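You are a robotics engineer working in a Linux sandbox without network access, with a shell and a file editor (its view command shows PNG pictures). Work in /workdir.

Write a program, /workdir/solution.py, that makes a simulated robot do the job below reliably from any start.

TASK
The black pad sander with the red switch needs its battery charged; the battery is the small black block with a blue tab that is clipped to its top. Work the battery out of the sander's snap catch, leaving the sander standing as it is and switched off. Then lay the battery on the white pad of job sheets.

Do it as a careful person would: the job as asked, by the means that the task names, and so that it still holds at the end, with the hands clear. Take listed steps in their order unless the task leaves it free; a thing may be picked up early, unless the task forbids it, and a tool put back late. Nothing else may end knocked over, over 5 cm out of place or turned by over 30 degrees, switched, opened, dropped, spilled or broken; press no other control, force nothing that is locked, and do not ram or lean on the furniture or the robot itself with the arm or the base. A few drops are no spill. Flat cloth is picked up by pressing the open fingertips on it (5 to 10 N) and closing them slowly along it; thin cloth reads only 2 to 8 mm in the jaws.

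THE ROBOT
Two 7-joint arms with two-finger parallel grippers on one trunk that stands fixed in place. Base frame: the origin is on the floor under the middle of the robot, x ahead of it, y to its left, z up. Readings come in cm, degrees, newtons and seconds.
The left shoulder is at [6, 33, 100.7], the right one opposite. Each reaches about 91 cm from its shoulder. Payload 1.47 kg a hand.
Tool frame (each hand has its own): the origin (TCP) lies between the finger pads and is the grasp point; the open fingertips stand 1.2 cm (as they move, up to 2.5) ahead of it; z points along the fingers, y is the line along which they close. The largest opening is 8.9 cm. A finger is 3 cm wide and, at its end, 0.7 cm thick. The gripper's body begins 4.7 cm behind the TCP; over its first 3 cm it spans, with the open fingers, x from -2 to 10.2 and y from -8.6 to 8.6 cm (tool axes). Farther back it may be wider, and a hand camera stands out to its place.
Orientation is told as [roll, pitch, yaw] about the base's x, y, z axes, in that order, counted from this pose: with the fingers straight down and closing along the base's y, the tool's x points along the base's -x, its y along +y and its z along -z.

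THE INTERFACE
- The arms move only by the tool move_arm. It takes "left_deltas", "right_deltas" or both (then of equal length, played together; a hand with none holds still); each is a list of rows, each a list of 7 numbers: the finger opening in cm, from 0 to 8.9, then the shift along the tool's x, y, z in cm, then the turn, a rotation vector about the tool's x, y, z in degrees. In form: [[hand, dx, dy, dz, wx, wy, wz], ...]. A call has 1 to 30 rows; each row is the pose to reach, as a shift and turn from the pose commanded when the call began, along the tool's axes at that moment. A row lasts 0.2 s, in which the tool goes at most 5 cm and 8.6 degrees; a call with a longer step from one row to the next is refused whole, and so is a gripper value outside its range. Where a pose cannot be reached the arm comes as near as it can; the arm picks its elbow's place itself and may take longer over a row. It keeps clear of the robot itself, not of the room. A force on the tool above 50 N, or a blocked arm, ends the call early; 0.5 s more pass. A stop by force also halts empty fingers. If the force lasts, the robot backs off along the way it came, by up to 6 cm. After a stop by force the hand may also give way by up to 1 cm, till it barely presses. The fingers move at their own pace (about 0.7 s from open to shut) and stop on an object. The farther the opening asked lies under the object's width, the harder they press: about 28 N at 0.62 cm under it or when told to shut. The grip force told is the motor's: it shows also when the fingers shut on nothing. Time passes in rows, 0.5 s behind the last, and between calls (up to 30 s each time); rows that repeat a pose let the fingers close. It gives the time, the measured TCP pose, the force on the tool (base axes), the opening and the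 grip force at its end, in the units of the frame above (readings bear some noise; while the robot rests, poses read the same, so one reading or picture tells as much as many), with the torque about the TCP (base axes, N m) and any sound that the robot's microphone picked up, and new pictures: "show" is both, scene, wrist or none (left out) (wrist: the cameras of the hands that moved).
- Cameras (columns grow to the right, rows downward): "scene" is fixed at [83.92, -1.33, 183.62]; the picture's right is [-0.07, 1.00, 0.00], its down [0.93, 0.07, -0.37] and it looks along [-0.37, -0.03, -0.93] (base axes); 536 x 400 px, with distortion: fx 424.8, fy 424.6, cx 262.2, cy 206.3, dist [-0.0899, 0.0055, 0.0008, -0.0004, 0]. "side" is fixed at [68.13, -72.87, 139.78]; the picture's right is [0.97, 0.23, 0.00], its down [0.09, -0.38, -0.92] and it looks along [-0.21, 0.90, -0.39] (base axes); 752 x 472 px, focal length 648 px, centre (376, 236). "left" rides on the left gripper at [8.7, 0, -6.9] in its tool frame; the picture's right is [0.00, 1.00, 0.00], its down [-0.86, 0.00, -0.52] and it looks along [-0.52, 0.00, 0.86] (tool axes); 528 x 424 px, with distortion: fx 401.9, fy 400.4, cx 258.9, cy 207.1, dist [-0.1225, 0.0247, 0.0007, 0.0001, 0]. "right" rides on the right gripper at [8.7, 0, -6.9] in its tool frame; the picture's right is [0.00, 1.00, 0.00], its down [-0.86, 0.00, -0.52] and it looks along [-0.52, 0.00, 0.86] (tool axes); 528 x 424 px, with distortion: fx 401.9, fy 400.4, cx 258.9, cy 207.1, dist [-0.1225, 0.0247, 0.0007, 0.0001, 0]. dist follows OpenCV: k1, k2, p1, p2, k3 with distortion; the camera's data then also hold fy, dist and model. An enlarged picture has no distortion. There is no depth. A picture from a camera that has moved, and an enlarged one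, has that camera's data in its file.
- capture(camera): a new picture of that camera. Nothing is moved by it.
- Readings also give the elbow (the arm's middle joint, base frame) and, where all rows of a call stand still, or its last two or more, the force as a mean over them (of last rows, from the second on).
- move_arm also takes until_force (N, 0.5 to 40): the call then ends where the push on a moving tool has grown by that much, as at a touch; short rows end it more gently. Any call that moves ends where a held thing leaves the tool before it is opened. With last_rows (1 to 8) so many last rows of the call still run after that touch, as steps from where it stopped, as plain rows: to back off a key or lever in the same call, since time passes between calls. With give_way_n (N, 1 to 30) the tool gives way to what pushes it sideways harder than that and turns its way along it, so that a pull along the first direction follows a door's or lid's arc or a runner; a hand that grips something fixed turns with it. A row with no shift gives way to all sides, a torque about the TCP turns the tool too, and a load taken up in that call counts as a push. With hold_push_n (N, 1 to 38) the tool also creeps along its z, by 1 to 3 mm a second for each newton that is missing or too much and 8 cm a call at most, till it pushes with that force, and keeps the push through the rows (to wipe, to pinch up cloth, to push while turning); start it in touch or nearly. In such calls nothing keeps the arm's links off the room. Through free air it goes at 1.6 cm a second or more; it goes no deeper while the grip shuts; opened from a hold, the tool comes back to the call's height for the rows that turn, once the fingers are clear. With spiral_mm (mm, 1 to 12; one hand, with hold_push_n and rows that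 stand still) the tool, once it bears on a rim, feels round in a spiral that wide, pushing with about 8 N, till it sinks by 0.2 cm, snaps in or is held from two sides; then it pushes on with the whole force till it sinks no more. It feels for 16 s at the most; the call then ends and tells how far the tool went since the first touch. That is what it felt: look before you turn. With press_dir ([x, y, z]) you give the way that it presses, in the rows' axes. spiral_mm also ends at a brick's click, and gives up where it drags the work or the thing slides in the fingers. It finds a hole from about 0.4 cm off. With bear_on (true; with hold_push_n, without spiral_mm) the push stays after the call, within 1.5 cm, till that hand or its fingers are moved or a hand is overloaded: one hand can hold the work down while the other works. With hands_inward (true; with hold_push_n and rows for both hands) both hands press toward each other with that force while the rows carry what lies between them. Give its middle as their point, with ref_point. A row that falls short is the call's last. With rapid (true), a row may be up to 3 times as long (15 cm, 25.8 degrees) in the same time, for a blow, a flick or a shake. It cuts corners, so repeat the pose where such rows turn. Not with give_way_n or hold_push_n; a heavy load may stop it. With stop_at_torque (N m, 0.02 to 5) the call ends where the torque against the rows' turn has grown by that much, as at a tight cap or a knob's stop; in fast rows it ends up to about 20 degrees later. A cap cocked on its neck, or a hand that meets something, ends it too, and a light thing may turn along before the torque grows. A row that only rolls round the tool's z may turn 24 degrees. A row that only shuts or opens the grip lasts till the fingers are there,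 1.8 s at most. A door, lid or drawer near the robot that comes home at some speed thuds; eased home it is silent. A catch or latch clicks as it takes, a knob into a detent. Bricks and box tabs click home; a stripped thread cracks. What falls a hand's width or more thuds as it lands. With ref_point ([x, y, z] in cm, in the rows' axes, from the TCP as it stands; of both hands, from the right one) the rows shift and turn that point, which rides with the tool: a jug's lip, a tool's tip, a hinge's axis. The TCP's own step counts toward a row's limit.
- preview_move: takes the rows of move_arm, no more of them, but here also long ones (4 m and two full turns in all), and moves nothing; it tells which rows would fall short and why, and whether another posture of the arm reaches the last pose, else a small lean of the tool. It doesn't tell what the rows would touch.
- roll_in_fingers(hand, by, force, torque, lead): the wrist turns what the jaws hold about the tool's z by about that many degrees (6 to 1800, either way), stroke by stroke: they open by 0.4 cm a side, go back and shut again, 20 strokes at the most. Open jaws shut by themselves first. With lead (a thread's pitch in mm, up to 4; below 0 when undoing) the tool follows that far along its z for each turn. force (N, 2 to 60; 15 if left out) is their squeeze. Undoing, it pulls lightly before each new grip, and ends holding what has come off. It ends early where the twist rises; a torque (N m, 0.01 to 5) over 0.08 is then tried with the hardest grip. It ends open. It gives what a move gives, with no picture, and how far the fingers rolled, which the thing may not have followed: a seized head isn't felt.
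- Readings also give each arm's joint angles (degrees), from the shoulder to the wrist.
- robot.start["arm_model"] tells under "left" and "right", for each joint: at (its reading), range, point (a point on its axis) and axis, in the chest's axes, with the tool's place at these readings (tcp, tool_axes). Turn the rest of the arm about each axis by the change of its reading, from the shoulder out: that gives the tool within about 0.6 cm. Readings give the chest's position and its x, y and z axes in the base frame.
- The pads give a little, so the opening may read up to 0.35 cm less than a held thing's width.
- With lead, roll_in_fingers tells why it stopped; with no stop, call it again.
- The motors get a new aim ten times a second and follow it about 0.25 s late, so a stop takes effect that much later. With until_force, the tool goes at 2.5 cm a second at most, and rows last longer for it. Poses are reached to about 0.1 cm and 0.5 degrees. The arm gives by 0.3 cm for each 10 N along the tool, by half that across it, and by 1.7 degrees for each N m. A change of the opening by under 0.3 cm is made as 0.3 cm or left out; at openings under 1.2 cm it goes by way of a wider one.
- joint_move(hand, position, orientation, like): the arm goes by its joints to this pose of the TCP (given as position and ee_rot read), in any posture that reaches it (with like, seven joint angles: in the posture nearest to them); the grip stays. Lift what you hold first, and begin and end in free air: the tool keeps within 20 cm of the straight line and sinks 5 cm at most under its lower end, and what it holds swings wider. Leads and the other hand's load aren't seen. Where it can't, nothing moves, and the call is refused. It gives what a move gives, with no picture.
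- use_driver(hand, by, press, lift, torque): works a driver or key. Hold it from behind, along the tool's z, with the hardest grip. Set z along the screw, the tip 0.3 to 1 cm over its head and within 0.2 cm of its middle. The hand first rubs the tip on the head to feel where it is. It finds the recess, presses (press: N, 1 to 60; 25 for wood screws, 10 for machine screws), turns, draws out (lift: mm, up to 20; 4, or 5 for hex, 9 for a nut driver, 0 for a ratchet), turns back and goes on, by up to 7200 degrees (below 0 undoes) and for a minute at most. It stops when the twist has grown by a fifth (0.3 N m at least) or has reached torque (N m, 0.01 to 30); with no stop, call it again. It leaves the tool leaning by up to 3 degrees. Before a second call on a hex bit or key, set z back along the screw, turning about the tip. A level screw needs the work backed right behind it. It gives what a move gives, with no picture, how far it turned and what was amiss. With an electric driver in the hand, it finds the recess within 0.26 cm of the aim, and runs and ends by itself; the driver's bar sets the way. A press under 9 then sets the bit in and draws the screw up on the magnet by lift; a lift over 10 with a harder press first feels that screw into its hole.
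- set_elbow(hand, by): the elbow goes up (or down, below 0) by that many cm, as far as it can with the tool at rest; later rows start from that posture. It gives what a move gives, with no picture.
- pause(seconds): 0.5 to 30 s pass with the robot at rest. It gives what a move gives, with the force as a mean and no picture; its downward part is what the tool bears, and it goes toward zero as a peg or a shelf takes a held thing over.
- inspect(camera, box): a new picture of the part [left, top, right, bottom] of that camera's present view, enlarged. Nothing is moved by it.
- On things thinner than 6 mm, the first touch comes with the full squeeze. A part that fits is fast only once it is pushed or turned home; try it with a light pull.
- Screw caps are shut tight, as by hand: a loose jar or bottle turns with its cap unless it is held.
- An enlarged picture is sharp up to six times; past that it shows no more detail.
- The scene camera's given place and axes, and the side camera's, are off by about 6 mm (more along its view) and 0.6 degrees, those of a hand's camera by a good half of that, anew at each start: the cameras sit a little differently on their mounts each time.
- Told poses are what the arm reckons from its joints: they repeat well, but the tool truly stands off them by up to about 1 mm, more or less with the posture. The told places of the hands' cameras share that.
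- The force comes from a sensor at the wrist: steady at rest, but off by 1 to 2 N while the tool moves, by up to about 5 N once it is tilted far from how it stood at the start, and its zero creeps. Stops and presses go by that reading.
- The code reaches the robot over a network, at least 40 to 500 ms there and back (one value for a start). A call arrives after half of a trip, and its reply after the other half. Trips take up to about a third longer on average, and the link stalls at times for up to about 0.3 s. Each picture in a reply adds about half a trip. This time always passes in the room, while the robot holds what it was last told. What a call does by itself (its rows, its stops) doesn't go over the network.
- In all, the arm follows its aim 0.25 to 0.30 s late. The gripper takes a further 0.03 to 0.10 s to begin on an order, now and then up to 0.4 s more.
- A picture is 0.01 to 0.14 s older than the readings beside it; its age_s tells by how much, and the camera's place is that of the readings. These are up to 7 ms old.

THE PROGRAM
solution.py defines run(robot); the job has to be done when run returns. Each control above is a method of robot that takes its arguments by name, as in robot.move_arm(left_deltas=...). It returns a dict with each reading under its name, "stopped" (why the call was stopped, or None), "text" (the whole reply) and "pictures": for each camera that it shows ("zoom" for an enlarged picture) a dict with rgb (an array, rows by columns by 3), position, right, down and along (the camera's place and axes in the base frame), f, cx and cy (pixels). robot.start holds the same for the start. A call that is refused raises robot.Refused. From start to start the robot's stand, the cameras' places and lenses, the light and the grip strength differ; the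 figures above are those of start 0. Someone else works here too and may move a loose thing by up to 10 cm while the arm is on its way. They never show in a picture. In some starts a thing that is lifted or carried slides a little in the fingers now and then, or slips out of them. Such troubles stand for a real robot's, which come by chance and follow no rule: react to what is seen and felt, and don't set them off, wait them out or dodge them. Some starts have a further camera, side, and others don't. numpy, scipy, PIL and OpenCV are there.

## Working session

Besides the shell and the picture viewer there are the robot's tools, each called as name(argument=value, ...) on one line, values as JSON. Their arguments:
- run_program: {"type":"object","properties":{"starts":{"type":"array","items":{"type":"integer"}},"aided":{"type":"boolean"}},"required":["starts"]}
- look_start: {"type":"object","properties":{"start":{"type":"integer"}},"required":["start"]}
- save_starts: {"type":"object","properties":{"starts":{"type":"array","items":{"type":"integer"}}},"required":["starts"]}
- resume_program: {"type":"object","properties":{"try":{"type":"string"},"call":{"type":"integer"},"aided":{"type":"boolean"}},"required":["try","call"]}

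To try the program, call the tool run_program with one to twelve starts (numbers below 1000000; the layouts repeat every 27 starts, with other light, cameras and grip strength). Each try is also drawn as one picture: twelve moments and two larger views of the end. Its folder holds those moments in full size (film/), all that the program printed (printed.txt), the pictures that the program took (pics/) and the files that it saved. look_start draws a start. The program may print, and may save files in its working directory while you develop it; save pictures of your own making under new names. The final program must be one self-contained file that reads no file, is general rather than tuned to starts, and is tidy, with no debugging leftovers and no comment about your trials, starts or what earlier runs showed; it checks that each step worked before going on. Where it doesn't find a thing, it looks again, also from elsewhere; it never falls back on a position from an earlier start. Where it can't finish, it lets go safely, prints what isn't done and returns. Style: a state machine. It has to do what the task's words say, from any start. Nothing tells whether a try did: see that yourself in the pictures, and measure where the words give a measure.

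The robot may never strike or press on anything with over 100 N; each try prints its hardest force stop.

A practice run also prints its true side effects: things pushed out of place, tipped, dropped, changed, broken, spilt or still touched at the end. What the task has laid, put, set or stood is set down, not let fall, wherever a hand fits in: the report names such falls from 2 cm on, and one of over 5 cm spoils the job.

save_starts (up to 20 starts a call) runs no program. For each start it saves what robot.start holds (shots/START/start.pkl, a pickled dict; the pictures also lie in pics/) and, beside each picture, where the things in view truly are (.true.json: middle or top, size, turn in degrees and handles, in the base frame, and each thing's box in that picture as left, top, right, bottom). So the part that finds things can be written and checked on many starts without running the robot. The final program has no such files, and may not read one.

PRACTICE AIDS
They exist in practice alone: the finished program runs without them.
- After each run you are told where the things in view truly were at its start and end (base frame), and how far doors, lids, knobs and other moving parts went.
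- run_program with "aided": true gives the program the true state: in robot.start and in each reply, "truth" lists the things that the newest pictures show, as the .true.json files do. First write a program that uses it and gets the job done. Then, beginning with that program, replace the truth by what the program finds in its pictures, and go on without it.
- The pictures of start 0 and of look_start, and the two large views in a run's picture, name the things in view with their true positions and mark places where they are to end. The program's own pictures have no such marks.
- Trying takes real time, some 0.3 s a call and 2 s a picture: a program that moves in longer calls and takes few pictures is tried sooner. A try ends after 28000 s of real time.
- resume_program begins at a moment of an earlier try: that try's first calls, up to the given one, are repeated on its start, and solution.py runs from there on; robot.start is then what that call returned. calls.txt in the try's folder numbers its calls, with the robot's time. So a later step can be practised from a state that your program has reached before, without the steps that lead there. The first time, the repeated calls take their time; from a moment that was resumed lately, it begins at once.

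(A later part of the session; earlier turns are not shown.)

run_program(starts=[3001,3002,3003,3004,3005,3006,3007,3008,3009,3010,3011,3012])

```text
start 3001: the program ran to its end; ended at 60 s after 37 calls; force stops 0; side effects: none; picture: runs/018_start3001/film.png
truly, at the start (base frame, cm): pad sander middle [62.5, -5.9, 98.1], turned -45.0 degrees; sander battery middle [59.1, -2.5, 103.4], turned -45.0 degrees; pad of job sheets middle [74.2, 7.8, 92.4], turned -135.0 degrees; sander switch middle [63.2, -6.6, 104.6], slid to 0.0 (shut 0.0, open 1.0)
truly, at the end (base frame, cm): pad sander middle [62.5, -5.9, 98.1], turned -45.0 degrees; sander battery middle [74.3, 7.6, 94.5], turned -45.0 degrees; pad of job sheets middle [74.2, 7.8, 92.4], turned -135.0 degrees; sander switch middle [63.2, -6.6, 104.6], slid to 0.0 (shut 0.0, open 1.0)
truly, parts that move: sander switch slides from 0 (shut) to 10 (open) mm: 0 at the start, 0 to 0 on the way, 0 at the end
   0.0 s  find the sander and the pad
   0.0 s  bring the hands near the sander
   9.8 s  line the hands up with the sander
  14.7 s  take hold of the sander
  21.2 s  grip the battery
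  28.7 s  pull the battery out of the catch
  32.6 s  carry the battery to the pad
  41.9 s  see the pad under the battery
  41.9 s  set the battery down
  51.0 s  find where the battery lies
Done: the battery lies on the pad.

start 3002: the program ran to its end; ended at 66 s after 37 calls; force stops 0; side effects: none; picture: runs/018_start3002/film.png
truly, at the start (base frame, cm): pad sander middle [59.0, -9.5, 98.1], turned -45.0 degrees; sander battery middle [55.6, -6.1, 103.4], turned -45.0 degrees; pad of job sheets middle [70.7, 4.3, 92.4], turned -135.0 degrees; sander switch middle [59.7, -10.2, 104.6], slid to 0.0 (shut 0.0, open 1.0)
truly, at the end (base frame, cm): pad sander middle [59.0, -9.2, 98.1], turned -44.0 degrees; sander battery middle [70.2, 4.3, 94.5], turned -44.0 degrees; pad of job sheets middle [70.7, 4.3, 92.4], turned -135.0 degrees; sander switch middle [59.8, -9.9, 104.6], slid to -0.0 (shut 0.0, open 1.0)
truly, parts that move: sander switch slides from 0 (shut) to 10 (open) mm: 0 at the start, 0 to 0 on the way, -0 at the end
   0.0 s  find the sander and the pad
   0.0 s  bring the hands near the sander
  10.7 s  line the hands up with the sander
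  16.2 s  take hold of the sander
  24.4 s  grip the battery
  31.9 s  pull the battery out of the catch
  35.9 s  carry the battery to the pad
  44.8 s  see the pad under the battery
  44.8 s  set the battery down
  55.5 s  find where the battery lies
Done: the battery lies on the pad.

start 3003: the program ran to its end; ended at 68 s after 37 calls; force stops 0; side effects: none; picture: runs/018_start3003/film.png
truly, at the start (base frame, cm): pad sander middle [66.0, -9.5, 98.1], turned -45.0 degrees; sander battery middle [62.7, -6.1, 103.4], turned -45.0 degrees; pad of job sheets middle [77.8, 4.3, 92.4], turned -135.0 degrees; sander switch middle [66.8, -10.2, 104.6], slid to 0.0 (shut 0.0, open 1.0)
truly, at the end (base frame, cm): pad sander middle [66.0, -9.5, 98.1], turned -45.0 degrees; sander battery middle [77.2, 4.2, 94.5], turned -45.0 degrees; pad of job sheets middle [77.8, 4.3, 92.4], turned -135.0 degrees; sander switch middle [66.7, -10.2, 104.6], slid to 0.0 (shut 0.0, open 1.0)
truly, parts that move: sander switch slides from 0 (shut) to 10 (open) mm: 0 at the start, 0 to 0 on the way, 0 at the end
   0.0 s  find the sander and the pad
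   0.0 s  bring the hands near the sander
  11.5 s  line the hands up with the sander
  17.7 s  take hold of the sander
  26.2 s  grip the battery
  33.9 s  pull the battery out of the catch
  38.0 s  carry the battery to the pad
  47.2 s  see the pad under the battery
  47.2 s  set the battery down
  58.7 s  find where the battery lies
Done: the battery lies on the pad.

start 3004: the program ran to its end; ended at 59 s after 37 calls; force stops 0; side effects: none; picture: runs/018_start3004/film.png
truly, at the start (base frame, cm): pad sander middle [62.5, -5.9, 98.1], turned -45.0 degrees; sander battery middle [59.1, -2.5, 103.4], turned -45.0 degrees; pad of job sheets middle [74.2, 7.8, 92.4], turned -135.0 degrees; sander switch middle [63.2, -6.6, 104.6], slid to 0.0 (shut 0.0, open 1.0)
truly, at the end (base frame, cm): pad sander middle [62.5, -5.9, 98.1], turned -45.0 degrees; sander battery middle [74.4, 7.8, 94.5], turned -44.0 degrees; pad of job sheets middle [74.2, 7.8, 92.4], turned -135.0 degrees; sander switch middle [63.2, -6.6, 104.6], slid to 0.0 (shut 0.0, open 1.0)
truly, parts that move: sander switch slides from 0 (shut) to 10 (open) mm: 0 at the start, 0 to 0 on the way, 0 at the end
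   0.0 s  find the sander and the pad
   0.0 s  bring the hands near the sander
  10.5 s  line the hands up with the sander
  14.8 s  take hold of the sander
  21.8 s  grip the battery
  28.7 s  pull the battery out of the catch
  32.6 s  carry the battery to the pad
  40.8 s  see the pad under the battery
  40.8 s  set the battery down
  50.3 s  find where the battery lies
Done: the battery lies on the pad.

start 3005: the program ran to its end; ended at 58 s after 37 calls; force stops 0; side effects: none; picture: runs/018_start3005/film.png
truly, at the start (base frame, cm): pad sander middle [59.0, -9.5, 98.1], turned -45.0 degrees; sander battery middle [55.6, -6.1, 103.4], turned -45.0 degrees; pad of job sheets middle [70.7, 4.3, 92.4], turned -135.0 degrees; sander switch middle [59.7, -10.2, 104.6], slid to 0.0 (shut 0.0, open 1.0)
truly, at the end (base frame, cm): pad sander middle [58.9, -9.2, 98.1], turned -44.0 degrees; sander battery middle [69.7, 4.1, 94.5], turned -44.0 degrees; pad of job sheets middle [70.7, 4.3, 92.4], turned -135.0 degrees; sander switch middle [59.6, -9.9, 104.6], slid to -0.0 (shut 0.0, open 1.0)
truly, parts that move: sander switch slides from 0 (shut) to 10 (open) mm: 0 at the start, 0 to 0 on the way, -0 at the end
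   0.0 s  find the sander and the pad
   0.0 s  bring the hands near the sander
   9.8 s  line the hands up with the sander
  14.7 s  take hold of the sander
  22.1 s  grip the battery
  29.1 s  pull the battery out of the catch
  33.0 s  carry the battery to the pad
  41.7 s  see the pad under the battery
  41.7 s  set the battery down
  50.7 s  find where the battery lies
Done: the battery lies on the pad.

start 3006: the program ran to its end; ended at 65 s after 37 calls; force stops 0; side effects: none; picture: runs/018_start3006/film.png
truly, at the start (base frame, cm): pad sander middle [62.5, -5.9, 98.1], turned -45.0 degrees; sander battery middle [59.1, -2.5, 103.4], turned -45.0 degrees; pad of job sheets middle [74.2, 7.8, 92.4], turned -135.0 degrees; sander switch middle [63.2, -6.6, 104.6], slid to 0.0 (shut 0.0, open 1.0)
truly, at the end (base frame, cm): pad sander middle [62.4, -5.9, 98.1], turned -44.0 degrees; sander battery middle [73.9, 8.1, 94.5], turned -44.0 degrees; pad of job sheets middle [74.2, 7.8, 92.4], turned -135.0 degrees; sander switch middle [63.1, -6.6, 104.6], slid to 0.0 (shut 0.0, open 1.0)
truly, parts that move: sander switch slides from 0 (shut) to 10 (open) mm: 0 at the start, 0 to 0 on the way, 0 at the end; fan filter louvre turns from 0 (shut) to 80 (open) degrees: -0 at the start, -0 to -0 on the way, -0 at the end
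   0.0 s  find the sander and the pad
   0.0 s  bring the hands near the sander
  11.2 s  line the hands up with the sander
  16.7 s  take hold of the sander
  24.8 s  grip the battery
  32.5 s  pull the battery out of the catch
  36.6 s  carry the battery to the pad
  45.8 s  see the pad under the battery
  45.8 s  set the battery down
  56.7 s  find where the battery lies
Done: the battery lies on the pad.

start 3007: the program ran to its end; ended at 57 s after 37 calls; force stops 0; side effects: none; picture: runs/018_start3007/film.png
truly, at the start (base frame, cm): pad sander middle [59.0, -9.5, 98.1], turned -45.0 degrees; sander battery middle [55.6, -6.1, 103.4], turned -45.0 degrees; pad of job sheets middle [70.7, 4.3, 92.4], turned -135.0 degrees; sander switch middle [59.7, -10.2, 104.6], slid to 0.0 (shut 0.0, open 1.0)
truly, at the end (base frame, cm): pad sander middle [58.9, -9.5, 98.1], turned -45.0 degrees; sander battery middle [70.4, 4.6, 94.5], turned -45.0 degrees; pad of job sheets middle [70.7, 4.3, 92.4], turned -135.0 degrees; sander switch middle [59.6, -10.2, 104.6], slid to 0.0 (shut 0.0, open 1.0)
truly, parts that move: sander switch slides from 0 (shut) to 10 (open) mm: 0 at the start, 0 to 0 on the way, 0 at the end; fan filter louvre turns from 0 (shut) to 80 (open) degrees: -0 at the start, -0 to -0 on the way, -0 at the end
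   0.0 s  find the sander and the pad
   0.0 s  bring the hands near the sander
   9.1 s  line the hands up with the sander
  13.2 s  take hold of the sander
  20.1 s  grip the battery
  27.1 s  pull the battery out of the catch
  30.9 s  carry the battery to the pad
  39.0 s  see the pad under the battery
  39.0 s  set the battery down
  48.2 s  find where the battery lies
Done: the battery lies on the pad.

start 3008: the program ran to its end; ended at 70 s after 37 calls; force stops 0; side effects: none; picture: runs/018_start3008/film.png
truly, at the start (base frame, cm): pad sander middle [62.5, -5.9, 98.1], turned -45.0 degrees; sander battery middle [59.1, -2.5, 103.4], turned -45.0 degrees; pad of job sheets middle [74.2, 7.8, 92.4], turned -135.0 degrees; sander switch middle [63.2, -6.6, 104.6], slid to 0.0 (shut 0.0, open 1.0)
truly, at the end (base frame, cm): pad sander middle [62.6, -5.7, 98.1], turned -44.0 degrees; sander battery middle [73.9, 8.0, 94.5], turned -43.0 degrees; pad of job sheets middle [74.2, 7.8, 92.4], turned -135.0 degrees; sander switch middle [63.3, -6.4, 104.6], slid to 0.0 (shut 0.0, open 1.0)
truly, parts that move: sander switch slides from 0 (shut) to 10 (open) mm: 0 at the start, 0 to 0 on the way, 0 at the end
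   0.0 s  find the sander and the pad
   0.0 s  bring the hands near the sander
  11.2 s  line the hands up with the sander
  18.1 s  take hold of the sander
  26.6 s  grip the battery
  35.2 s  pull the battery out of the catch
  39.4 s  carry the battery to the pad
  48.9 s  see the pad under the battery
  48.9 s  set the battery down
  60.3 s  find where the battery lies
Done: the battery lies on the pad.

start 3009: the program ran to its end; ended at 56 s after 37 calls; force stops 0; side effects: none; picture: runs/018_start3009/film.png
truly, at the start (base frame, cm): pad sander middle [59.0, -9.5, 98.1], turned -45.0 degrees; sander battery middle [55.6, -6.1, 103.4], turned -45.0 degrees; pad of job sheets middle [70.7, 4.3, 92.4], turned -135.0 degrees; sander switch middle [59.7, -10.2, 104.6], slid to 0.0 (shut 0.0, open 1.0)
truly, at the end (base frame, cm): pad sander middle [59.1, -9.0, 98.1], turned -43.0 degrees; sander battery middle [70.6, 4.0, 94.5], turned -42.0 degrees; pad of job sheets middle [70.7, 4.3, 92.4], turned -135.0 degrees; sander switch middle [59.8, -9.7, 104.6], slid to 0.0 (shut 0.0, open 1.0)
truly, parts that move: sander switch slides from 0 (shut) to 10 (open) mm: 0 at the start, 0 to 0 on the way, 0 at the end
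   0.0 s  find the sander and the pad
   0.0 s  bring the hands near the sander
   9.3 s  line the hands up with the sander
  13.7 s  take hold of the sander
  19.7 s  grip the battery
  26.2 s  pull the battery out of the catch
  30.0 s  carry the battery to the pad
  38.5 s  see the pad under the battery
  38.5 s  set the battery down
  47.4 s  find where the battery lies
Done: the battery lies on the pad.

start 3010: the program ran to its end; ended at 62 s after 37 calls; force stops 0; side effects: none; picture: runs/018_start3010/film.png
truly, at the start (base frame, cm): pad sander middle [62.5, -5.9, 98.1], turned -45.0 degrees; sander battery middle [59.1, -2.5, 103.4], turned -45.0 degrees; pad of job sheets middle [74.2, 7.8, 92.4], turned -135.0 degrees; sander switch middle [63.2, -6.6, 104.6], slid to 0.0 (shut 0.0, open 1.0)
truly, at the end (base frame, cm): pad sander middle [62.7, -5.5, 98.1], turned -43.0 degrees; sander battery middle [74.0, 7.7, 94.5], turned -43.0 degrees; pad of job sheets middle [74.2, 7.8, 92.4], turned -135.0 degrees; sander switch middle [63.4, -6.2, 104.6], slid to 0.0 (shut 0.0, open 1.0)
truly, parts that move: sander switch slides from 0 (shut) to 10 (open) mm: 0 at the start, 0 to 0 on the way, 0 at the end
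   0.0 s  find the sander and the pad
   0.0 s  bring the hands near the sander
  10.0 s  line the hands up with the sander
  14.8 s  take hold of the sander
  22.4 s  grip the battery
  29.7 s  pull the battery out of the catch
  33.7 s  carry the battery to the pad
  42.9 s  see the pad under the battery
  42.9 s  set the battery down
  53.0 s  find where the battery lies
Done: the battery lies on the pad.

start 3011: the program ran to its end; ended at 57 s after 37 calls; force stops 0; side effects: none; picture: runs/018_start3011/film.png
truly, at the start (base frame, cm): pad sander middle [59.0, -9.5, 98.1], turned -45.0 degrees; sander battery middle [55.6, -6.1, 103.4], turned -45.0 degrees; pad of job sheets middle [70.7, 4.3, 92.4], turned -135.0 degrees; sander switch middle [59.7, -10.2, 104.6], slid to 0.0 (shut 0.0, open 1.0)
truly, at the end (base frame, cm): pad sander middle [58.9, -9.5, 98.1], turned -45.0 degrees; sander battery middle [70.6, 4.2, 94.5], turned -44.0 degrees; pad of job sheets middle [70.7, 4.3, 92.4], turned -135.0 degrees; sander switch middle [59.6, -10.2, 104.6], slid to 0.0 (shut 0.0, open 1.0)
truly, parts that move: sander switch slides from 0 (shut) to 10 (open) mm: 0 at the start, 0 to 0 on the way, 0 at the end
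   0.0 s  find the sander and the pad
   0.0 s  bring the hands near the sander
  10.0 s  line the hands up with the sander
  14.1 s  take hold of the sander
  21.1 s  grip the battery
  27.9 s  pull the battery out of the catch
  31.8 s  carry the battery to the pad
  40.5 s  see the pad under the battery
  40.5 s  set the battery down
  49.4 s  find where the battery lies
Done: the battery lies on the pad.

start 3012: the program ran to its end; ended at 61 s after 37 calls; force stops 0; side effects: none; picture: runs/018_start3012/film.png
truly, at the start (base frame, cm): pad sander middle [62.5, -5.9, 98.1], turned -45.0 degrees; sander battery middle [59.1, -2.5, 103.4], turned -45.0 degrees; pad of job sheets middle [74.2, 7.8, 92.4], turned -135.0 degrees; sander switch middle [63.2, -6.6, 104.6], slid to 0.0 (shut 0.0, open 1.0)
truly, at the end (base frame, cm): pad sander middle [62.6, -5.7, 98.1], turned -44.0 degrees; sander battery middle [73.9, 8.0, 94.5], turned -44.0 degrees; pad of job sheets middle [74.2, 7.8, 92.4], turned -135.0 degrees; sander switch middle [63.3, -6.4, 104.6], slid to -0.0 (shut 0.0, open 1.0)
truly, parts that move: sander switch slides from 0 (shut) to 10 (open) mm: 0 at the start, 0 to 0 on the way, -0 at the end
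   0.0 s  find the sander and the pad
   0.0 s  bring the hands near the sander
  10.1 s  line the hands up with the sander
  14.9 s  take hold of the sander
  22.4 s  grip the battery
  29.7 s  pull the battery out of the catch
  33.6 s  carry the battery to the pad
  42.0 s  see the pad under the battery
  42.0 s  set the battery down
  51.8 s  find where the battery lies
Done: the battery lies on the pad.
```

View /workdir/runs/018_start3006/film.png

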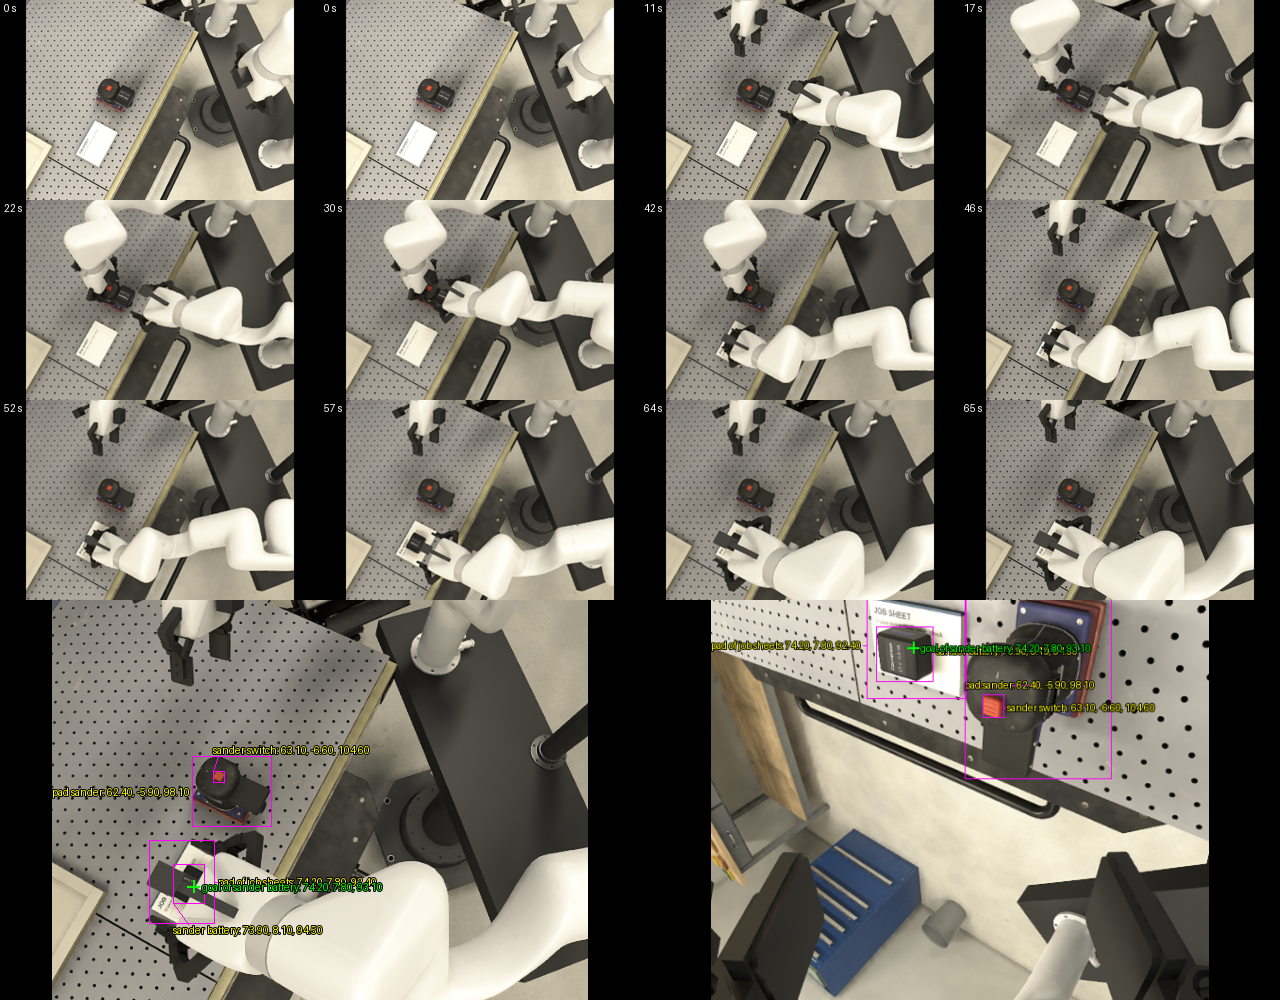

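run_program(starts=[41017,52330,63841,74552,85263,96974,107685,218396,329107,430818,541529,652240])

```text
start 41017: the program ran to its end; ended at 72 s after 37 calls; force stops 0; side effects: none; picture: runs/019_start41017/film.png
truly, at the start (base frame, cm): pad sander middle [62.5, -5.9, 98.1], turned -45.0 degrees; sander battery middle [59.1, -2.5, 103.4], turned -45.0 degrees; pad of job sheets middle [74.2, 7.8, 92.4], turned -135.0 degrees; sander switch middle [63.2, -6.6, 104.6], slid to 0.0 (shut 0.0, open 1.0)
truly, at the end (base frame, cm): pad sander middle [62.3, -6.1, 98.1], turned -45.0 degrees; sander battery middle [74.7, 7.8, 94.5], turned -45.0 degrees; pad of job sheets middle [74.2, 7.8, 92.4], turned -135.0 degrees; sander switch middle [63.0, -6.8, 104.6], slid to 0.0 (shut 0.0, open 1.0)
truly, parts that move: sander switch slides from 0 (shut) to 10 (open) mm: 0 at the start, 0 to 0 on the way, 0 at the end
   0.0 s  find the sander and the pad
   0.0 s  bring the hands near the sander
  12.1 s  line the hands up with the sander
  18.9 s  take hold of the sander
  27.8 s  grip the battery
  35.7 s  pull the battery out of the catch
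  39.9 s  carry the battery to the pad
  49.6 s  see the pad under the battery
  49.6 s  set the battery down
  61.4 s  find where the battery lies
Done: the battery lies on the pad.

start 52330: the program ran to its end; ended at 59 s after 37 calls; force stops 0; side effects: none; picture: runs/019_start52330/film.png
truly, at the start (base frame, cm): pad sander middle [62.5, -5.9, 98.1], turned -45.0 degrees; sander battery middle [59.1, -2.5, 103.4], turned -45.0 degrees; pad of job sheets middle [74.2, 7.8, 92.4], turned -135.0 degrees; sander switch middle [63.2, -6.6, 104.6], slid to 0.0 (shut 0.0, open 1.0)
truly, at the end (base frame, cm): pad sander middle [62.5, -5.9, 98.1], turned -45.0 degrees; sander battery middle [73.9, 7.6, 94.5], turned -45.0 degrees; pad of job sheets middle [74.2, 7.8, 92.4], turned -135.0 degrees; sander switch middle [63.2, -6.6, 104.6], slid to 0.0 (shut 0.0, open 1.0)
truly, parts that move: sander switch slides from 0 (shut) to 10 (open) mm: 0 at the start, 0 to 0 on the way, 0 at the end
   0.0 s  find the sander and the pad
   0.0 s  bring the hands near the sander
   9.8 s  line the hands up with the sander
  14.7 s  take hold of the sander
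  22.4 s  grip the battery
  29.1 s  pull the battery out of the catch
  33.0 s  carry the battery to the pad
  41.0 s  see the pad under the battery
  41.0 s  set the battery down
  49.7 s  find where the battery lies
Done: the battery lies on the pad.

start 63841: the program ran to its end; ended at 59 s after 37 calls; force stops 0; side effects: none; picture: runs/019_start63841/film.png
truly, at the start (base frame, cm): pad sander middle [62.5, -5.9, 98.1], turned -45.0 degrees; sander battery middle [59.1, -2.5, 103.4], turned -45.0 degrees; pad of job sheets middle [74.2, 7.8, 92.4], turned -135.0 degrees; sander switch middle [63.2, -6.6, 104.6], slid to 0.0 (shut 0.0, open 1.0)
truly, at the end (base frame, cm): pad sander middle [62.4, -6.1, 98.1], turned -45.0 degrees; sander battery middle [73.5, 7.9, 94.5], turned -45.0 degrees; pad of job sheets middle [74.2, 7.8, 92.4], turned -135.0 degrees; sander switch middle [63.1, -6.8, 104.6], slid to 0.0 (shut 0.0, open 1.0)
truly, parts that move: sander switch slides from 0 (shut) to 10 (open) mm: 0 at the start, 0 to 0 on the way, 0 at the end
   0.0 s  find the sander and the pad
   0.0 s  bring the hands near the sander
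   9.8 s  line the hands up with the sander
  13.8 s  take hold of the sander
  20.9 s  grip the battery
  27.8 s  pull the battery out of the catch
  31.7 s  carry the battery to the pad
  40.6 s  see the pad under the battery
  40.6 s  set the battery down
  49.7 s  find where the battery lies
Done: the battery lies on the pad.

start 74552: the program ran to its end; ended at 64 s after 37 calls; force stops 0; side effects: none; picture: runs/019_start74552/film.png
truly, at the start (base frame, cm): pad sander middle [59.0, -9.5, 98.1], turned -45.0 degrees; sander battery middle [55.6, -6.1, 103.4], turned -45.0 degrees; pad of job sheets middle [70.7, 4.3, 92.4], turned -135.0 degrees; sander switch middle [59.7, -10.2, 104.6], slid to 0.0 (shut 0.0, open 1.0)
truly, at the end (base frame, cm): pad sander middle [58.8, -9.5, 98.1], turned -44.0 degrees; sander battery middle [70.4, 3.8, 94.5], turned -45.0 degrees; pad of job sheets middle [70.7, 4.3, 92.4], turned -135.0 degrees; sander switch middle [59.6, -10.2, 104.6], slid to 0.0 (shut 0.0, open 1.0)
truly, parts that move: sander switch slides from 0 (shut) to 10 (open) mm: 0 at the start, 0 to 0 on the way, 0 at the end
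   0.0 s  find the sander and the pad
   0.0 s  bring the hands near the sander
  11.3 s  line the hands up with the sander
  15.8 s  take hold of the sander
  23.4 s  grip the battery
  30.7 s  pull the battery out of the catch
  34.7 s  carry the battery to the pad
  43.4 s  see the pad under the battery
  43.4 s  set the battery down
  54.1 s  find where the battery lies
Done: the battery lies on the pad.

start 85263: the program ran to its end; ended at 60 s after 37 calls; force stops 0; side effects: none; picture: runs/019_start85263/film.png
truly, at the start (base frame, cm): pad sander middle [59.0, -9.5, 98.1], turned -45.0 degrees; sander battery middle [55.6, -6.1, 103.4], turned -45.0 degrees; pad of job sheets middle [70.7, 4.3, 92.4], turned -135.0 degrees; sander switch middle [59.7, -10.2, 104.6], slid to 0.0 (shut 0.0, open 1.0)
truly, at the end (base frame, cm): pad sander middle [59.0, -9.2, 98.1], turned -44.0 degrees; sander battery middle [70.6, 4.1, 94.5], turned -45.0 degrees; pad of job sheets middle [70.7, 4.3, 92.4], turned -135.0 degrees; sander switch middle [59.7, -9.9, 104.6], slid to 0.0 (shut 0.0, open 1.0)
truly, parts that move: sander switch slides from 0 (shut) to 10 (open) mm: 0 at the start, 0 to 0 on the way, 0 at the end; fan filter louvre turns from 0 (shut) to 80 (open) degrees: -0 at the start, -0 to -0 on the way, -0 at the end
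   0.0 s  find the sander and the pad
   0.0 s  bring the hands near the sander
  10.5 s  line the hands up with the sander
  15.7 s  take hold of the sander
  22.8 s  grip the battery
  29.6 s  pull the battery out of the catch
  33.5 s  carry the battery to the pad
  42.2 s  see the pad under the battery
  42.2 s  set the battery down
  51.2 s  find where the battery lies
Done: the battery lies on the pad.

start 96974: the program ran to its end; ended at 74 s after 37 calls; force stops 0; side effects: none; picture: runs/019_start96974/film.png
truly, at the start (base frame, cm): pad sander middle [62.5, -5.9, 98.1], turned -45.0 degrees; sander battery middle [59.1, -2.5, 103.4], turned -45.0 degrees; pad of job sheets middle [74.2, 7.8, 92.4], turned -135.0 degrees; sander switch middle [63.2, -6.6, 104.6], slid to 0.0 (shut 0.0, open 1.0)
truly, at the end (base frame, cm): pad sander middle [62.5, -5.9, 98.1], turned -44.0 degrees; sander battery middle [73.7, 7.4, 94.5], turned -45.0 degrees; pad of job sheets middle [74.2, 7.8, 92.4], turned -135.0 degrees; sander switch middle [63.2, -6.6, 104.6], slid to 0.0 (shut 0.0, open 1.0)
truly, parts that move: sander switch slides from 0 (shut) to 10 (open) mm: 0 at the start, 0 to 0 on the way, 0 at the end
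   0.0 s  find the sander and the pad
   0.0 s  bring the hands near the sander
  12.5 s  line the hands up with the sander
  19.1 s  take hold of the sander
  27.9 s  grip the battery
  36.0 s  pull the battery out of the catch
  40.2 s  carry the battery to the pad
  50.6 s  see the pad under the battery
  50.6 s  set the battery down
  62.8 s  find where the battery lies
Done: the battery lies on the pad.

start 107685: the program ran to its end; ended at 57 s after 37 calls; force stops 0; side effects: none; picture: runs/019_start107685/film.png
truly, at the start (base frame, cm): pad sander middle [62.5, -5.9, 98.1], turned -45.0 degrees; sander battery middle [59.1, -2.5, 103.4], turned -45.0 degrees; pad of job sheets middle [74.2, 7.8, 92.4], turned -135.0 degrees; sander switch middle [63.2, -6.6, 104.6], slid to 0.0 (shut 0.0, open 1.0)
truly, at the end (base frame, cm): pad sander middle [62.6, -5.7, 98.1], turned -44.0 degrees; sander battery middle [74.0, 7.5, 94.5], turned -45.0 degrees; pad of job sheets middle [74.2, 7.8, 92.4], turned -135.0 degrees; sander switch middle [63.3, -6.4, 104.6], slid to 0.0 (shut 0.0, open 1.0)
truly, parts that move: sander switch slides from 0 (shut) to 10 (open) mm: 0 at the start, 0 to 0 on the way, 0 at the end
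   0.0 s  find the sander and the pad
   0.0 s  bring the hands near the sander
  10.0 s  line the hands up with the sander
  13.8 s  take hold of the sander
  20.3 s  grip the battery
  27.1 s  pull the battery out of the catch
  31.0 s  carry the battery to the pad
  39.2 s  see the pad under the battery
  39.2 s  set the battery down
  48.4 s  find where the battery lies
Done: the battery lies on the pad.

start 218396: the program ran to its end; ended at 62 s after 37 calls; force stops 0; side effects: none; picture: runs/019_start218396/film.png
truly, at the start (base frame, cm): pad sander middle [59.0, -9.5, 98.1], turned -45.0 degrees; sander battery middle [55.6, -6.1, 103.4], turned -45.0 degrees; pad of job sheets middle [70.7, 4.3, 92.4], turned -135.0 degrees; sander switch middle [59.7, -10.2, 104.6], slid to 0.0 (shut 0.0, open 1.0)
truly, at the end (base frame, cm): pad sander middle [59.0, -9.4, 98.1], turned -45.0 degrees; sander battery middle [70.3, 4.3, 94.5], turned -45.0 degrees; pad of job sheets middle [70.7, 4.3, 92.4], turned -135.0 degrees; sander switch middle [59.7, -10.1, 104.6], slid to 0.0 (shut 0.0, open 1.0)
truly, parts that move: sander switch slides from 0 (shut) to 10 (open) mm: 0 at the start, 0 to 0 on the way, 0 at the end; fan filter louvre turns from 0 (shut) to 80 (open) degrees: -0 at the start, -0 to -0 on the way, -0 at the end
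   0.0 s  find the sander and the pad
   0.0 s  bring the hands near the sander
  10.4 s  line the hands up with the sander
  15.0 s  take hold of the sander
  22.1 s  grip the battery
  29.3 s  pull the battery out of the catch
  33.2 s  carry the battery to the pad
  42.2 s  see the pad under the battery
  42.2 s  set the battery down
  51.6 s  find where the battery lies
Done: the battery lies on the pad.

start 329107: the program ran to its end; ended at 56 s after 37 calls; force stops 0; side effects: none; picture: runs/019_start329107/film.png
truly, at the start (base frame, cm): pad sander middle [62.5, -5.9, 98.1], turned -45.0 degrees; sander battery middle [59.1, -2.5, 103.4], turned -45.0 degrees; pad of job sheets middle [74.2, 7.8, 92.4], turned -135.0 degrees; sander switch middle [63.2, -6.6, 104.6], slid to 0.0 (shut 0.0, open 1.0)
truly, at the end (base frame, cm): pad sander middle [62.4, -6.0, 98.1], turned -45.0 degrees; sander battery middle [74.5, 7.9, 94.5], turned -44.0 degrees; pad of job sheets middle [74.2, 7.8, 92.4], turned -135.0 degrees; sander switch middle [63.1, -6.7, 104.6], slid to -0.0 (shut 0.0, open 1.0)
truly, parts that move: sander switch slides from 0 (shut) to 10 (open) mm: 0 at the start, 0 to 0 on the way, -0 at the end
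   0.0 s  find the sander and the pad
   0.0 s  bring the hands near the sander
   9.2 s  line the hands up with the sander
  13.7 s  take hold of the sander
  21.1 s  grip the battery
  27.8 s  pull the battery out of the catch
  31.6 s  carry the battery to the pad
  40.6 s  see the pad under the battery
  40.6 s  set the battery down
  49.1 s  find where the battery lies
Done: the battery lies on the pad.

start 430818: the program ran to its end; ended at 76 s after 37 calls; force stops 0; side effects: none; picture: runs/019_start430818/film.png
truly, at the start (base frame, cm): pad sander middle [66.0, -9.5, 98.1], turned -45.0 degrees; sander battery middle [62.7, -6.1, 103.4], turned -45.0 degrees; pad of job sheets middle [77.8, 4.3, 92.4], turned -135.0 degrees; sander switch middle [66.8, -10.2, 104.6], slid to 0.0 (shut 0.0, open 1.0)
truly, at the end (base frame, cm): pad sander middle [66.1, -9.1, 98.1], turned -46.0 degrees; sander battery middle [77.2, 4.2, 94.5], turned -45.0 degrees; pad of job sheets middle [77.8, 4.3, 92.4], turned -135.0 degrees; sander switch middle [66.8, -9.8, 104.6], slid to 0.0 (shut 0.0, open 1.0)
truly, parts that move: sander switch slides from 0 (shut) to 10 (open) mm: 0 at the start, 0 to 0 on the way, 0 at the end
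   0.0 s  find the sander and the pad
   0.0 s  bring the hands near the sander
  12.4 s  line the hands up with the sander
  19.0 s  take hold of the sander
  28.0 s  grip the battery
  36.3 s  pull the battery out of the catch
  40.6 s  carry the battery to the pad
  50.9 s  see the pad under the battery
  50.9 s  set the battery down
  63.1 s  find where the battery lies
Done: the battery lies on the pad.

start 541529: the program ran to its end; ended at 62 s after 37 calls; force stops 0; side effects: none; picture: runs/019_start541529/film.png
truly, at the start (base frame, cm): pad sander middle [62.5, -5.9, 98.1], turned -45.0 degrees; sander battery middle [59.1, -2.5, 103.4], turned -45.0 degrees; pad of job sheets middle [74.2, 7.8, 92.4], turned -135.0 degrees; sander switch middle [63.2, -6.6, 104.6], slid to 0.0 (shut 0.0, open 1.0)
truly, at the end (base frame, cm): pad sander middle [62.6, -5.7, 98.1], turned -44.0 degrees; sander battery middle [74.4, 7.5, 94.5], turned -44.0 degrees; pad of job sheets middle [74.2, 7.8, 92.4], turned -135.0 degrees; sander switch middle [63.3, -6.4, 104.6], slid to 0.0 (shut 0.0, open 1.0)
truly, parts that move: sander switch slides from 0 (shut) to 10 (open) mm: 0 at the start, 0 to 0 on the way, 0 at the end
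   0.0 s  find the sander and the pad
   0.0 s  bring the hands near the sander
  10.4 s  line the hands up with the sander
  15.3 s  take hold of the sander
  23.4 s  grip the battery
  30.5 s  pull the battery out of the catch
  34.5 s  carry the battery to the pad
  43.7 s  see the pad under the battery
  43.7 s  set the battery down
  53.4 s  find where the battery lies
Done: the battery lies on the pad.

start 652240: the program ran to its end; ended at 59 s after 37 calls; force stops 0; side effects: none; picture: runs/019_start652240/film.png
truly, at the start (base frame, cm): pad sander middle [62.5, -5.9, 98.1], turned -45.0 degrees; sander battery middle [59.1, -2.5, 103.4], turned -45.0 degrees; pad of job sheets middle [74.2, 7.8, 92.4], turned -135.0 degrees; sander switch middle [63.2, -6.6, 104.6], slid to 0.0 (shut 0.0, open 1.0)
truly, at the end (base frame, cm): pad sander middle [62.5, -6.0, 98.1], turned -45.0 degrees; sander battery middle [74.3, 7.9, 94.5], turned -45.0 degrees; pad of job sheets middle [74.2, 7.8, 92.4], turned -135.0 degrees; sander switch middle [63.2, -6.7, 104.6], slid to 0.0 (shut 0.0, open 1.0)
truly, parts that move: sander switch slides from 0 (shut) to 10 (open) mm: 0 at the start, 0 to 0 on the way, 0 at the end
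   0.0 s  find the sander and the pad
   0.0 s  bring the hands near the sander
   9.7 s  line the hands up with the sander
  14.1 s  take hold of the sander
  21.2 s  grip the battery
  28.1 s  pull the battery out of the catch
  32.0 s  carry the battery to the pad
  40.2 s  see the pad under the battery
  40.2 s  set the battery down
  49.8 s  find where the battery lies
Done: the battery lies on the pad.
```

run_program(starts=[7000,7003,7006,7013,7020,7034,7048,7055,7069,7077,7081,7092])

```text
start 7000: the program ran to its end; ended at 55 s after 37 calls; force stops 0; side effects: none; picture: runs/020_start7000/film.png
truly, at the start (base frame, cm): pad sander middle [62.5, -5.9, 98.1], turned -45.0 degrees; sander battery middle [59.1, -2.5, 103.4], turned -45.0 degrees; pad of job sheets middle [74.2, 7.8, 92.4], turned -135.0 degrees; sander switch middle [63.2, -6.6, 104.6], slid to 0.0 (shut 0.0, open 1.0)
truly, at the end (base frame, cm): pad sander middle [62.5, -6.0, 98.1], turned -45.0 degrees; sander battery middle [74.0, 7.7, 94.5], turned -45.0 degrees; pad of job sheets middle [74.2, 7.8, 92.4], turned -135.0 degrees; sander switch middle [63.2, -6.7, 104.6], slid to 0.0 (shut 0.0, open 1.0)
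truly, parts that move: sander switch slides from 0 (shut) to 10 (open) mm: 0 at the start, 0 to 0 on the way, 0 at the end
   0.0 s  find the sander and the pad
   0.0 s  bring the hands near the sander
   9.0 s  line the hands up with the sander
  13.2 s  take hold of the sander
  19.6 s  grip the battery
  26.2 s  pull the battery out of the catch
  30.0 s  carry the battery to the pad
  38.0 s  see the pad under the battery
  38.0 s  set the battery down
  46.5 s  find where the battery lies
Done: the battery lies on the pad.

start 7003: the program ran to its end; ended at 56 s after 37 calls; force stops 0; side effects: none; picture: runs/020_start7003/film.png
truly, at the start (base frame, cm): pad sander middle [59.0, -9.5, 98.1], turned -45.0 degrees; sander battery middle [55.6, -6.1, 103.4], turned -45.0 degrees; pad of job sheets middle [70.7, 4.3, 92.4], turned -135.0 degrees; sander switch middle [59.7, -10.2, 104.6], slid to 0.0 (shut 0.0, open 1.0)
truly, at the end (base frame, cm): pad sander middle [59.1, -9.3, 98.1], turned -45.0 degrees; sander battery middle [70.2, 4.2, 94.5], turned -44.0 degrees; pad of job sheets middle [70.7, 4.3, 92.4], turned -135.0 degrees; sander switch middle [59.8, -10.0, 104.6], slid to 0.0 (shut 0.0, open 1.0)
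truly, parts that move: sander switch slides from 0 (shut) to 10 (open) mm: 0 at the start, 0 to 0 on the way, 0 at the end
   0.0 s  find the sander and the pad
   0.0 s  bring the hands near the sander
   9.8 s  line the hands up with the sander
  14.3 s  take hold of the sander
  21.1 s  grip the battery
  28.0 s  pull the battery out of the catch
  31.8 s  carry the battery to the pad
  40.0 s  see the pad under the battery
  40.0 s  set the battery down
  49.2 s  find where the battery lies
Done: the battery lies on the pad.

start 7006: the program ran to its end; ended at 56 s after 37 calls; force stops 0; side effects: none; picture: runs/020_start7006/film.png
truly, at the start (base frame, cm): pad sander middle [62.5, -5.9, 98.1], turned -45.0 degrees; sander battery middle [59.1, -2.5, 103.4], turned -45.0 degrees; pad of job sheets middle [74.2, 7.8, 92.4], turned -135.0 degrees; sander switch middle [63.2, -6.6, 104.6], slid to 0.0 (shut 0.0, open 1.0)
truly, at the end (base frame, cm): pad sander middle [62.6, -5.7, 98.1], turned -44.0 degrees; sander battery middle [73.7, 7.7, 94.5], turned -44.0 degrees; pad of job sheets middle [74.2, 7.8, 92.4], turned -135.0 degrees; sander switch middle [63.3, -6.4, 104.6], slid to 0.0 (shut 0.0, open 1.0)
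truly, parts that move: sander switch slides from 0 (shut) to 10 (open) mm: 0 at the start, 0 to 0 on the way, 0 at the end
   0.0 s  find the sander and the pad
   0.0 s  bring the hands near the sander
   9.3 s  line the hands up with the sander
  13.5 s  take hold of the sander
  20.3 s  grip the battery
  26.8 s  pull the battery out of the catch
  30.6 s  carry the battery to the pad
  38.5 s  see the pad under the battery
  38.5 s  set the battery down
  46.8 s  find where the battery lies
Done: the battery lies on the pad.

start 7013: the program ran to its end; ended at 54 s after 37 calls; force stops 0; side effects: none; picture: runs/020_start7013/film.png
truly, at the start (base frame, cm): pad sander middle [59.0, -9.5, 98.1], turned -45.0 degrees; sander battery middle [55.6, -6.1, 103.4], turned -45.0 degrees; pad of job sheets middle [70.7, 4.3, 92.4], turned -135.0 degrees; sander switch middle [59.7, -10.2, 104.6], slid to 0.0 (shut 0.0, open 1.0)
truly, at the end (base frame, cm): pad sander middle [59.1, -9.3, 98.1], turned -44.0 degrees; sander battery middle [70.7, 4.2, 94.5], turned -44.0 degrees; pad of job sheets middle [70.7, 4.3, 92.4], turned -135.0 degrees; sander switch middle [59.8, -10.0, 104.6], slid to 0.0 (shut 0.0, open 1.0)
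truly, parts that move: sander switch slides from 0 (shut) to 10 (open) mm: 0 at the start, 0 to 0 on the way, 0 at the end
   0.0 s  find the sander and the pad
   0.0 s  bring the hands near the sander
   9.4 s  line the hands up with the sander
  13.1 s  take hold of the sander
  19.4 s  grip the battery
  25.8 s  pull the battery out of the catch
  29.6 s  carry the battery to the pad
  37.6 s  see the pad under the battery
  37.6 s  set the battery down
  45.6 s  find where the battery lies
Done: the battery lies on the pad.

start 7020: the program ran to its end; ended at 57 s after 37 calls; force stops 0; side effects: none; picture: runs/020_start7020/film.png
truly, at the start (base frame, cm): pad sander middle [66.0, -9.5, 98.1], turned -45.0 degrees; sander battery middle [62.7, -6.1, 103.4], turned -45.0 degrees; pad of job sheets middle [77.8, 4.3, 92.4], turned -135.0 degrees; sander switch middle [66.8, -10.2, 104.6], slid to 0.0 (shut 0.0, open 1.0)
truly, at the end (base frame, cm): pad sander middle [66.1, -9.1, 98.1], turned -44.0 degrees; sander battery middle [77.6, 4.2, 94.5], turned -43.0 degrees; pad of job sheets middle [77.8, 4.3, 92.4], turned -135.0 degrees; sander switch middle [66.8, -9.8, 104.6], slid to 0.0 (shut 0.0, open 1.0)
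truly, parts that move: sander switch slides from 0 (shut) to 10 (open) mm: 0 at the start, 0 to 0 on the way, 0 at the end
   0.0 s  find the sander and the pad
   0.0 s  bring the hands near the sander
   9.5 s  line the hands up with the sander
  13.8 s  take hold of the sander
  20.5 s  grip the battery
  27.3 s  pull the battery out of the catch
  31.2 s  carry the battery to the pad
  40.1 s  see the pad under the battery
  40.1 s  set the battery down
  49.0 s  find where the battery lies
Done: the battery lies on the pad.

start 7034: the program ran to its end; ended at 57 s after 37 calls; force stops 0; side effects: none; picture: runs/020_start7034/film.png
truly, at the start (base frame, cm): pad sander middle [59.0, -9.5, 98.1], turned -45.0 degrees; sander battery middle [55.6, -6.1, 103.4], turned -45.0 degrees; pad of job sheets middle [70.7, 4.3, 92.4], turned -135.0 degrees; sander switch middle [59.7, -10.2, 104.6], slid to 0.0 (shut 0.0, open 1.0)
truly, at the end (base frame, cm): pad sander middle [59.1, -9.0, 98.1], turned -43.0 degrees; sander battery middle [70.7, 4.5, 94.5], turned -43.0 degrees; pad of job sheets middle [70.7, 4.3, 92.4], turned -135.0 degrees; sander switch middle [59.8, -9.7, 104.6], slid to 0.0 (shut 0.0, open 1.0)
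truly, parts that move: sander switch slides from 0 (shut) to 10 (open) mm: 0 at the start, 0 to 0 on the way, 0 at the end; fan filter louvre turns from 0 (shut) to 80 (open) degrees: -0 at the start, -0 to -0 on the way, -0 at the end
   0.0 s  find the sander and the pad
   0.0 s  bring the hands near the sander
   9.9 s  line the hands up with the sander
  13.6 s  take hold of the sander
  20.1 s  grip the battery
  27.1 s  pull the battery out of the catch
  30.9 s  carry the battery to the pad
  39.7 s  see the pad under the battery
  39.7 s  set the battery down
  49.2 s  find where the battery lies
Done: the battery lies on the pad.

start 7048: the program ran to its end; ended at 58 s after 37 calls; force stops 0; side effects: none; picture: runs/020_start7048/film.png
truly, at the start (base frame, cm): pad sander middle [62.5, -5.9, 98.1], turned -45.0 degrees; sander battery middle [59.1, -2.5, 103.4], turned -45.0 degrees; pad of job sheets middle [74.2, 7.8, 92.4], turned -135.0 degrees; sander switch middle [63.2, -6.6, 104.6], slid to 0.0 (shut 0.0, open 1.0)
truly, at the end (base frame, cm): pad sander middle [62.4, -6.0, 98.1], turned -44.0 degrees; sander battery middle [74.4, 7.9, 94.5], turned -44.0 degrees; pad of job sheets middle [74.2, 7.8, 92.4], turned -135.0 degrees; sander switch middle [63.1, -6.7, 104.6], slid to 0.0 (shut 0.0, open 1.0)
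truly, parts that move: sander switch slides from 0 (shut) to 10 (open) mm: 0 at the start, 0 to 0 on the way, 0 at the end
   0.0 s  find the sander and the pad
   0.0 s  bring the hands near the sander
   9.7 s  line the hands up with the sander
  14.0 s  take hold of the sander
  21.2 s  grip the battery
  28.1 s  pull the battery out of the catch
  32.0 s  carry the battery to the pad
  40.2 s  see the pad under the battery
  40.2 s  set the battery down
  48.9 s  find where the battery lies
Done: the battery lies on the pad.

start 7055: the program ran to its end; ended at 64 s after 37 calls; force stops 0; side effects: none; picture: runs/020_start7055/film.png
truly, at the start (base frame, cm): pad sander middle [59.0, -9.5, 98.1], turned -45.0 degrees; sander battery middle [55.6, -6.1, 103.4], turned -45.0 degrees; pad of job sheets middle [70.7, 4.2, 92.4], turned -135.0 degrees; sander switch middle [59.7, -10.2, 104.6], slid to 0.0 (shut 0.0, open 1.0)
truly, at the end (base frame, cm): pad sander middle [58.9, -9.5, 98.1], turned -45.0 degrees; sander battery middle [70.5, 4.1, 94.5], turned -45.0 degrees; pad of job sheets middle [70.7, 4.2, 92.4], turned -135.0 degrees; sander switch middle [59.6, -10.2, 104.6], slid to -0.0 (shut 0.0, open 1.0)
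truly, parts that move: sander switch slides from 0 (shut) to 10 (open) mm: 0 at the start, 0 to 0 on the way, -0 at the end
   0.0 s  find the sander and the pad
   0.0 s  bring the hands near the sander
  10.7 s  line the hands up with the sander
  15.8 s  take hold of the sander
  23.1 s  grip the battery
  30.2 s  pull the battery out of the catch
  34.4 s  carry the battery to the pad
  43.7 s  see the pad under the battery
  43.7 s  set the battery down
  53.6 s  find where the battery lies
Done: the battery lies on the pad.

start 7069: the program ran to its end; ended at 57 s after 37 calls; force stops 0; side effects: none; picture: runs/020_start7069/film.png
truly, at the start (base frame, cm): pad sander middle [59.0, -9.5, 98.1], turned -45.0 degrees; sander battery middle [55.6, -6.1, 103.4], turned -45.0 degrees; pad of job sheets middle [70.7, 4.3, 92.4], turned -135.0 degrees; sander switch middle [59.7, -10.2, 104.6], slid to 0.0 (shut 0.0, open 1.0)
truly, at the end (base frame, cm): pad sander middle [59.0, -9.4, 98.1], turned -44.0 degrees; sander battery middle [70.5, 4.3, 94.5], turned -44.0 degrees; pad of job sheets middle [70.7, 4.3, 92.4], turned -135.0 degrees; sander switch middle [59.7, -10.1, 104.6], slid to 0.0 (shut 0.0, open 1.0)
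truly, parts that move: sander switch slides from 0 (shut) to 10 (open) mm: 0 at the start, 0 to 0 on the way, 0 at the end
   0.0 s  find the sander and the pad
   0.0 s  bring the hands near the sander
   9.6 s  line the hands up with the sander
  13.9 s  take hold of the sander
  21.1 s  grip the battery
  28.0 s  pull the battery out of the catch
  31.9 s  carry the battery to the pad
  40.1 s  see the pad under the battery
  40.1 s  set the battery down
  49.7 s  find where the battery lies
Done: the battery lies on the pad.

start 7077: the program ran to its end; ended at 57 s after 37 calls; force stops 0; side effects: none; picture: runs/020_start7077/film.png
truly, at the start (base frame, cm): pad sander middle [66.0, -9.5, 98.1], turned -45.0 degrees; sander battery middle [62.7, -6.1, 103.4], turned -45.0 degrees; pad of job sheets middle [77.8, 4.3, 92.4], turned -135.0 degrees; sander switch middle [66.8, -10.2, 104.6], slid to 0.0 (shut 0.0, open 1.0)
truly, at the end (base frame, cm): pad sander middle [65.9, -9.6, 98.1], turned -45.0 degrees; sander battery middle [77.6, 4.3, 94.5], turned -45.0 degrees; pad of job sheets middle [77.8, 4.3, 92.4], turned -135.0 degrees; sander switch middle [66.6, -10.3, 104.6], slid to 0.0 (shut 0.0, open 1.0)
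truly, parts that move: sander switch slides from 0 (shut) to 10 (open) mm: 0 at the start, 0 to 0 on the way, 0 at the end
   0.0 s  find the sander and the pad
   0.0 s  bring the hands near the sander
   9.4 s  line the hands up with the sander
  14.4 s  take hold of the sander
  20.8 s  grip the battery
  27.3 s  pull the battery out of the catch
  31.1 s  carry the battery to the pad
  39.2 s  see the pad under the battery
  39.2 s  set the battery down
  47.9 s  find where the battery lies
Done: the battery lies on the pad.

start 7081: the program ran to its end; ended at 60 s after 37 calls; force stops 0; side effects: none; picture: runs/020_start7081/film.png
truly, at the start (base frame, cm): pad sander middle [62.5, -5.9, 98.1], turned -45.0 degrees; sander battery middle [59.1, -2.5, 103.4], turned -45.0 degrees; pad of job sheets middle [74.2, 7.8, 92.4], turned -135.0 degrees; sander switch middle [63.2, -6.6, 104.6], slid to 0.0 (shut 0.0, open 1.0)
truly, at the end (base frame, cm): pad sander middle [62.4, -5.9, 98.1], turned -45.0 degrees; sander battery middle [74.1, 7.7, 94.5], turned -44.0 degrees; pad of job sheets middle [74.2, 7.8, 92.4], turned -135.0 degrees; sander switch middle [63.1, -6.6, 104.6], slid to 0.0 (shut 0.0, open 1.0)
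truly, parts that move: sander switch slides from 0 (shut) to 10 (open) mm: 0 at the start, 0 to 0 on the way, 0 at the end
   0.0 s  find the sander and the pad
   0.0 s  bring the hands near the sander
  10.2 s  line the hands up with the sander
  14.2 s  take hold of the sander
  21.0 s  grip the battery
  28.1 s  pull the battery out of the catch
  32.0 s  carry the battery to the pad
  40.5 s  see the pad under the battery
  40.5 s  set the battery down
  50.1 s  find where the battery lies
Done: the battery lies on the pad.

start 7092: the program ran to its end; ended at 60 s after 37 calls; force stops 0; side effects: none; picture: runs/020_start7092/film.png
truly, at the start (base frame, cm): pad sander middle [59.0, -9.5, 98.1], turned -45.0 degrees; sander battery middle [55.6, -6.1, 103.4], turned -45.0 degrees; pad of job sheets middle [70.7, 4.3, 92.4], turned -135.0 degrees; sander switch middle [59.7, -10.2, 104.6], slid to 0.0 (shut 0.0, open 1.0)
truly, at the end (base frame, cm): pad sander middle [59.0, -9.3, 98.1], turned -45.0 degrees; sander battery middle [70.7, 4.4, 94.5], turned -45.0 degrees; pad of job sheets middle [70.7, 4.3, 92.4], turned -135.0 degrees; sander switch middle [59.7, -10.0, 104.6], slid to 0.0 (shut 0.0, open 1.0)
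truly, parts that move: sander switch slides from 0 (shut) to 10 (open) mm: 0 at the start, 0 to 0 on the way, 0 at the end
   0.0 s  find the sander and the pad
   0.0 s  bring the hands near the sander
   9.9 s  line the hands up with the sander
  15.1 s  take hold of the sander
  22.6 s  grip the battery
  30.2 s  pull the battery out of the catch
  34.0 s  carry the battery to the pad
  41.9 s  see the pad under the battery
  41.9 s  set the battery down
  50.9 s  find where the battery lies
Done: the battery lies on the pad.
```

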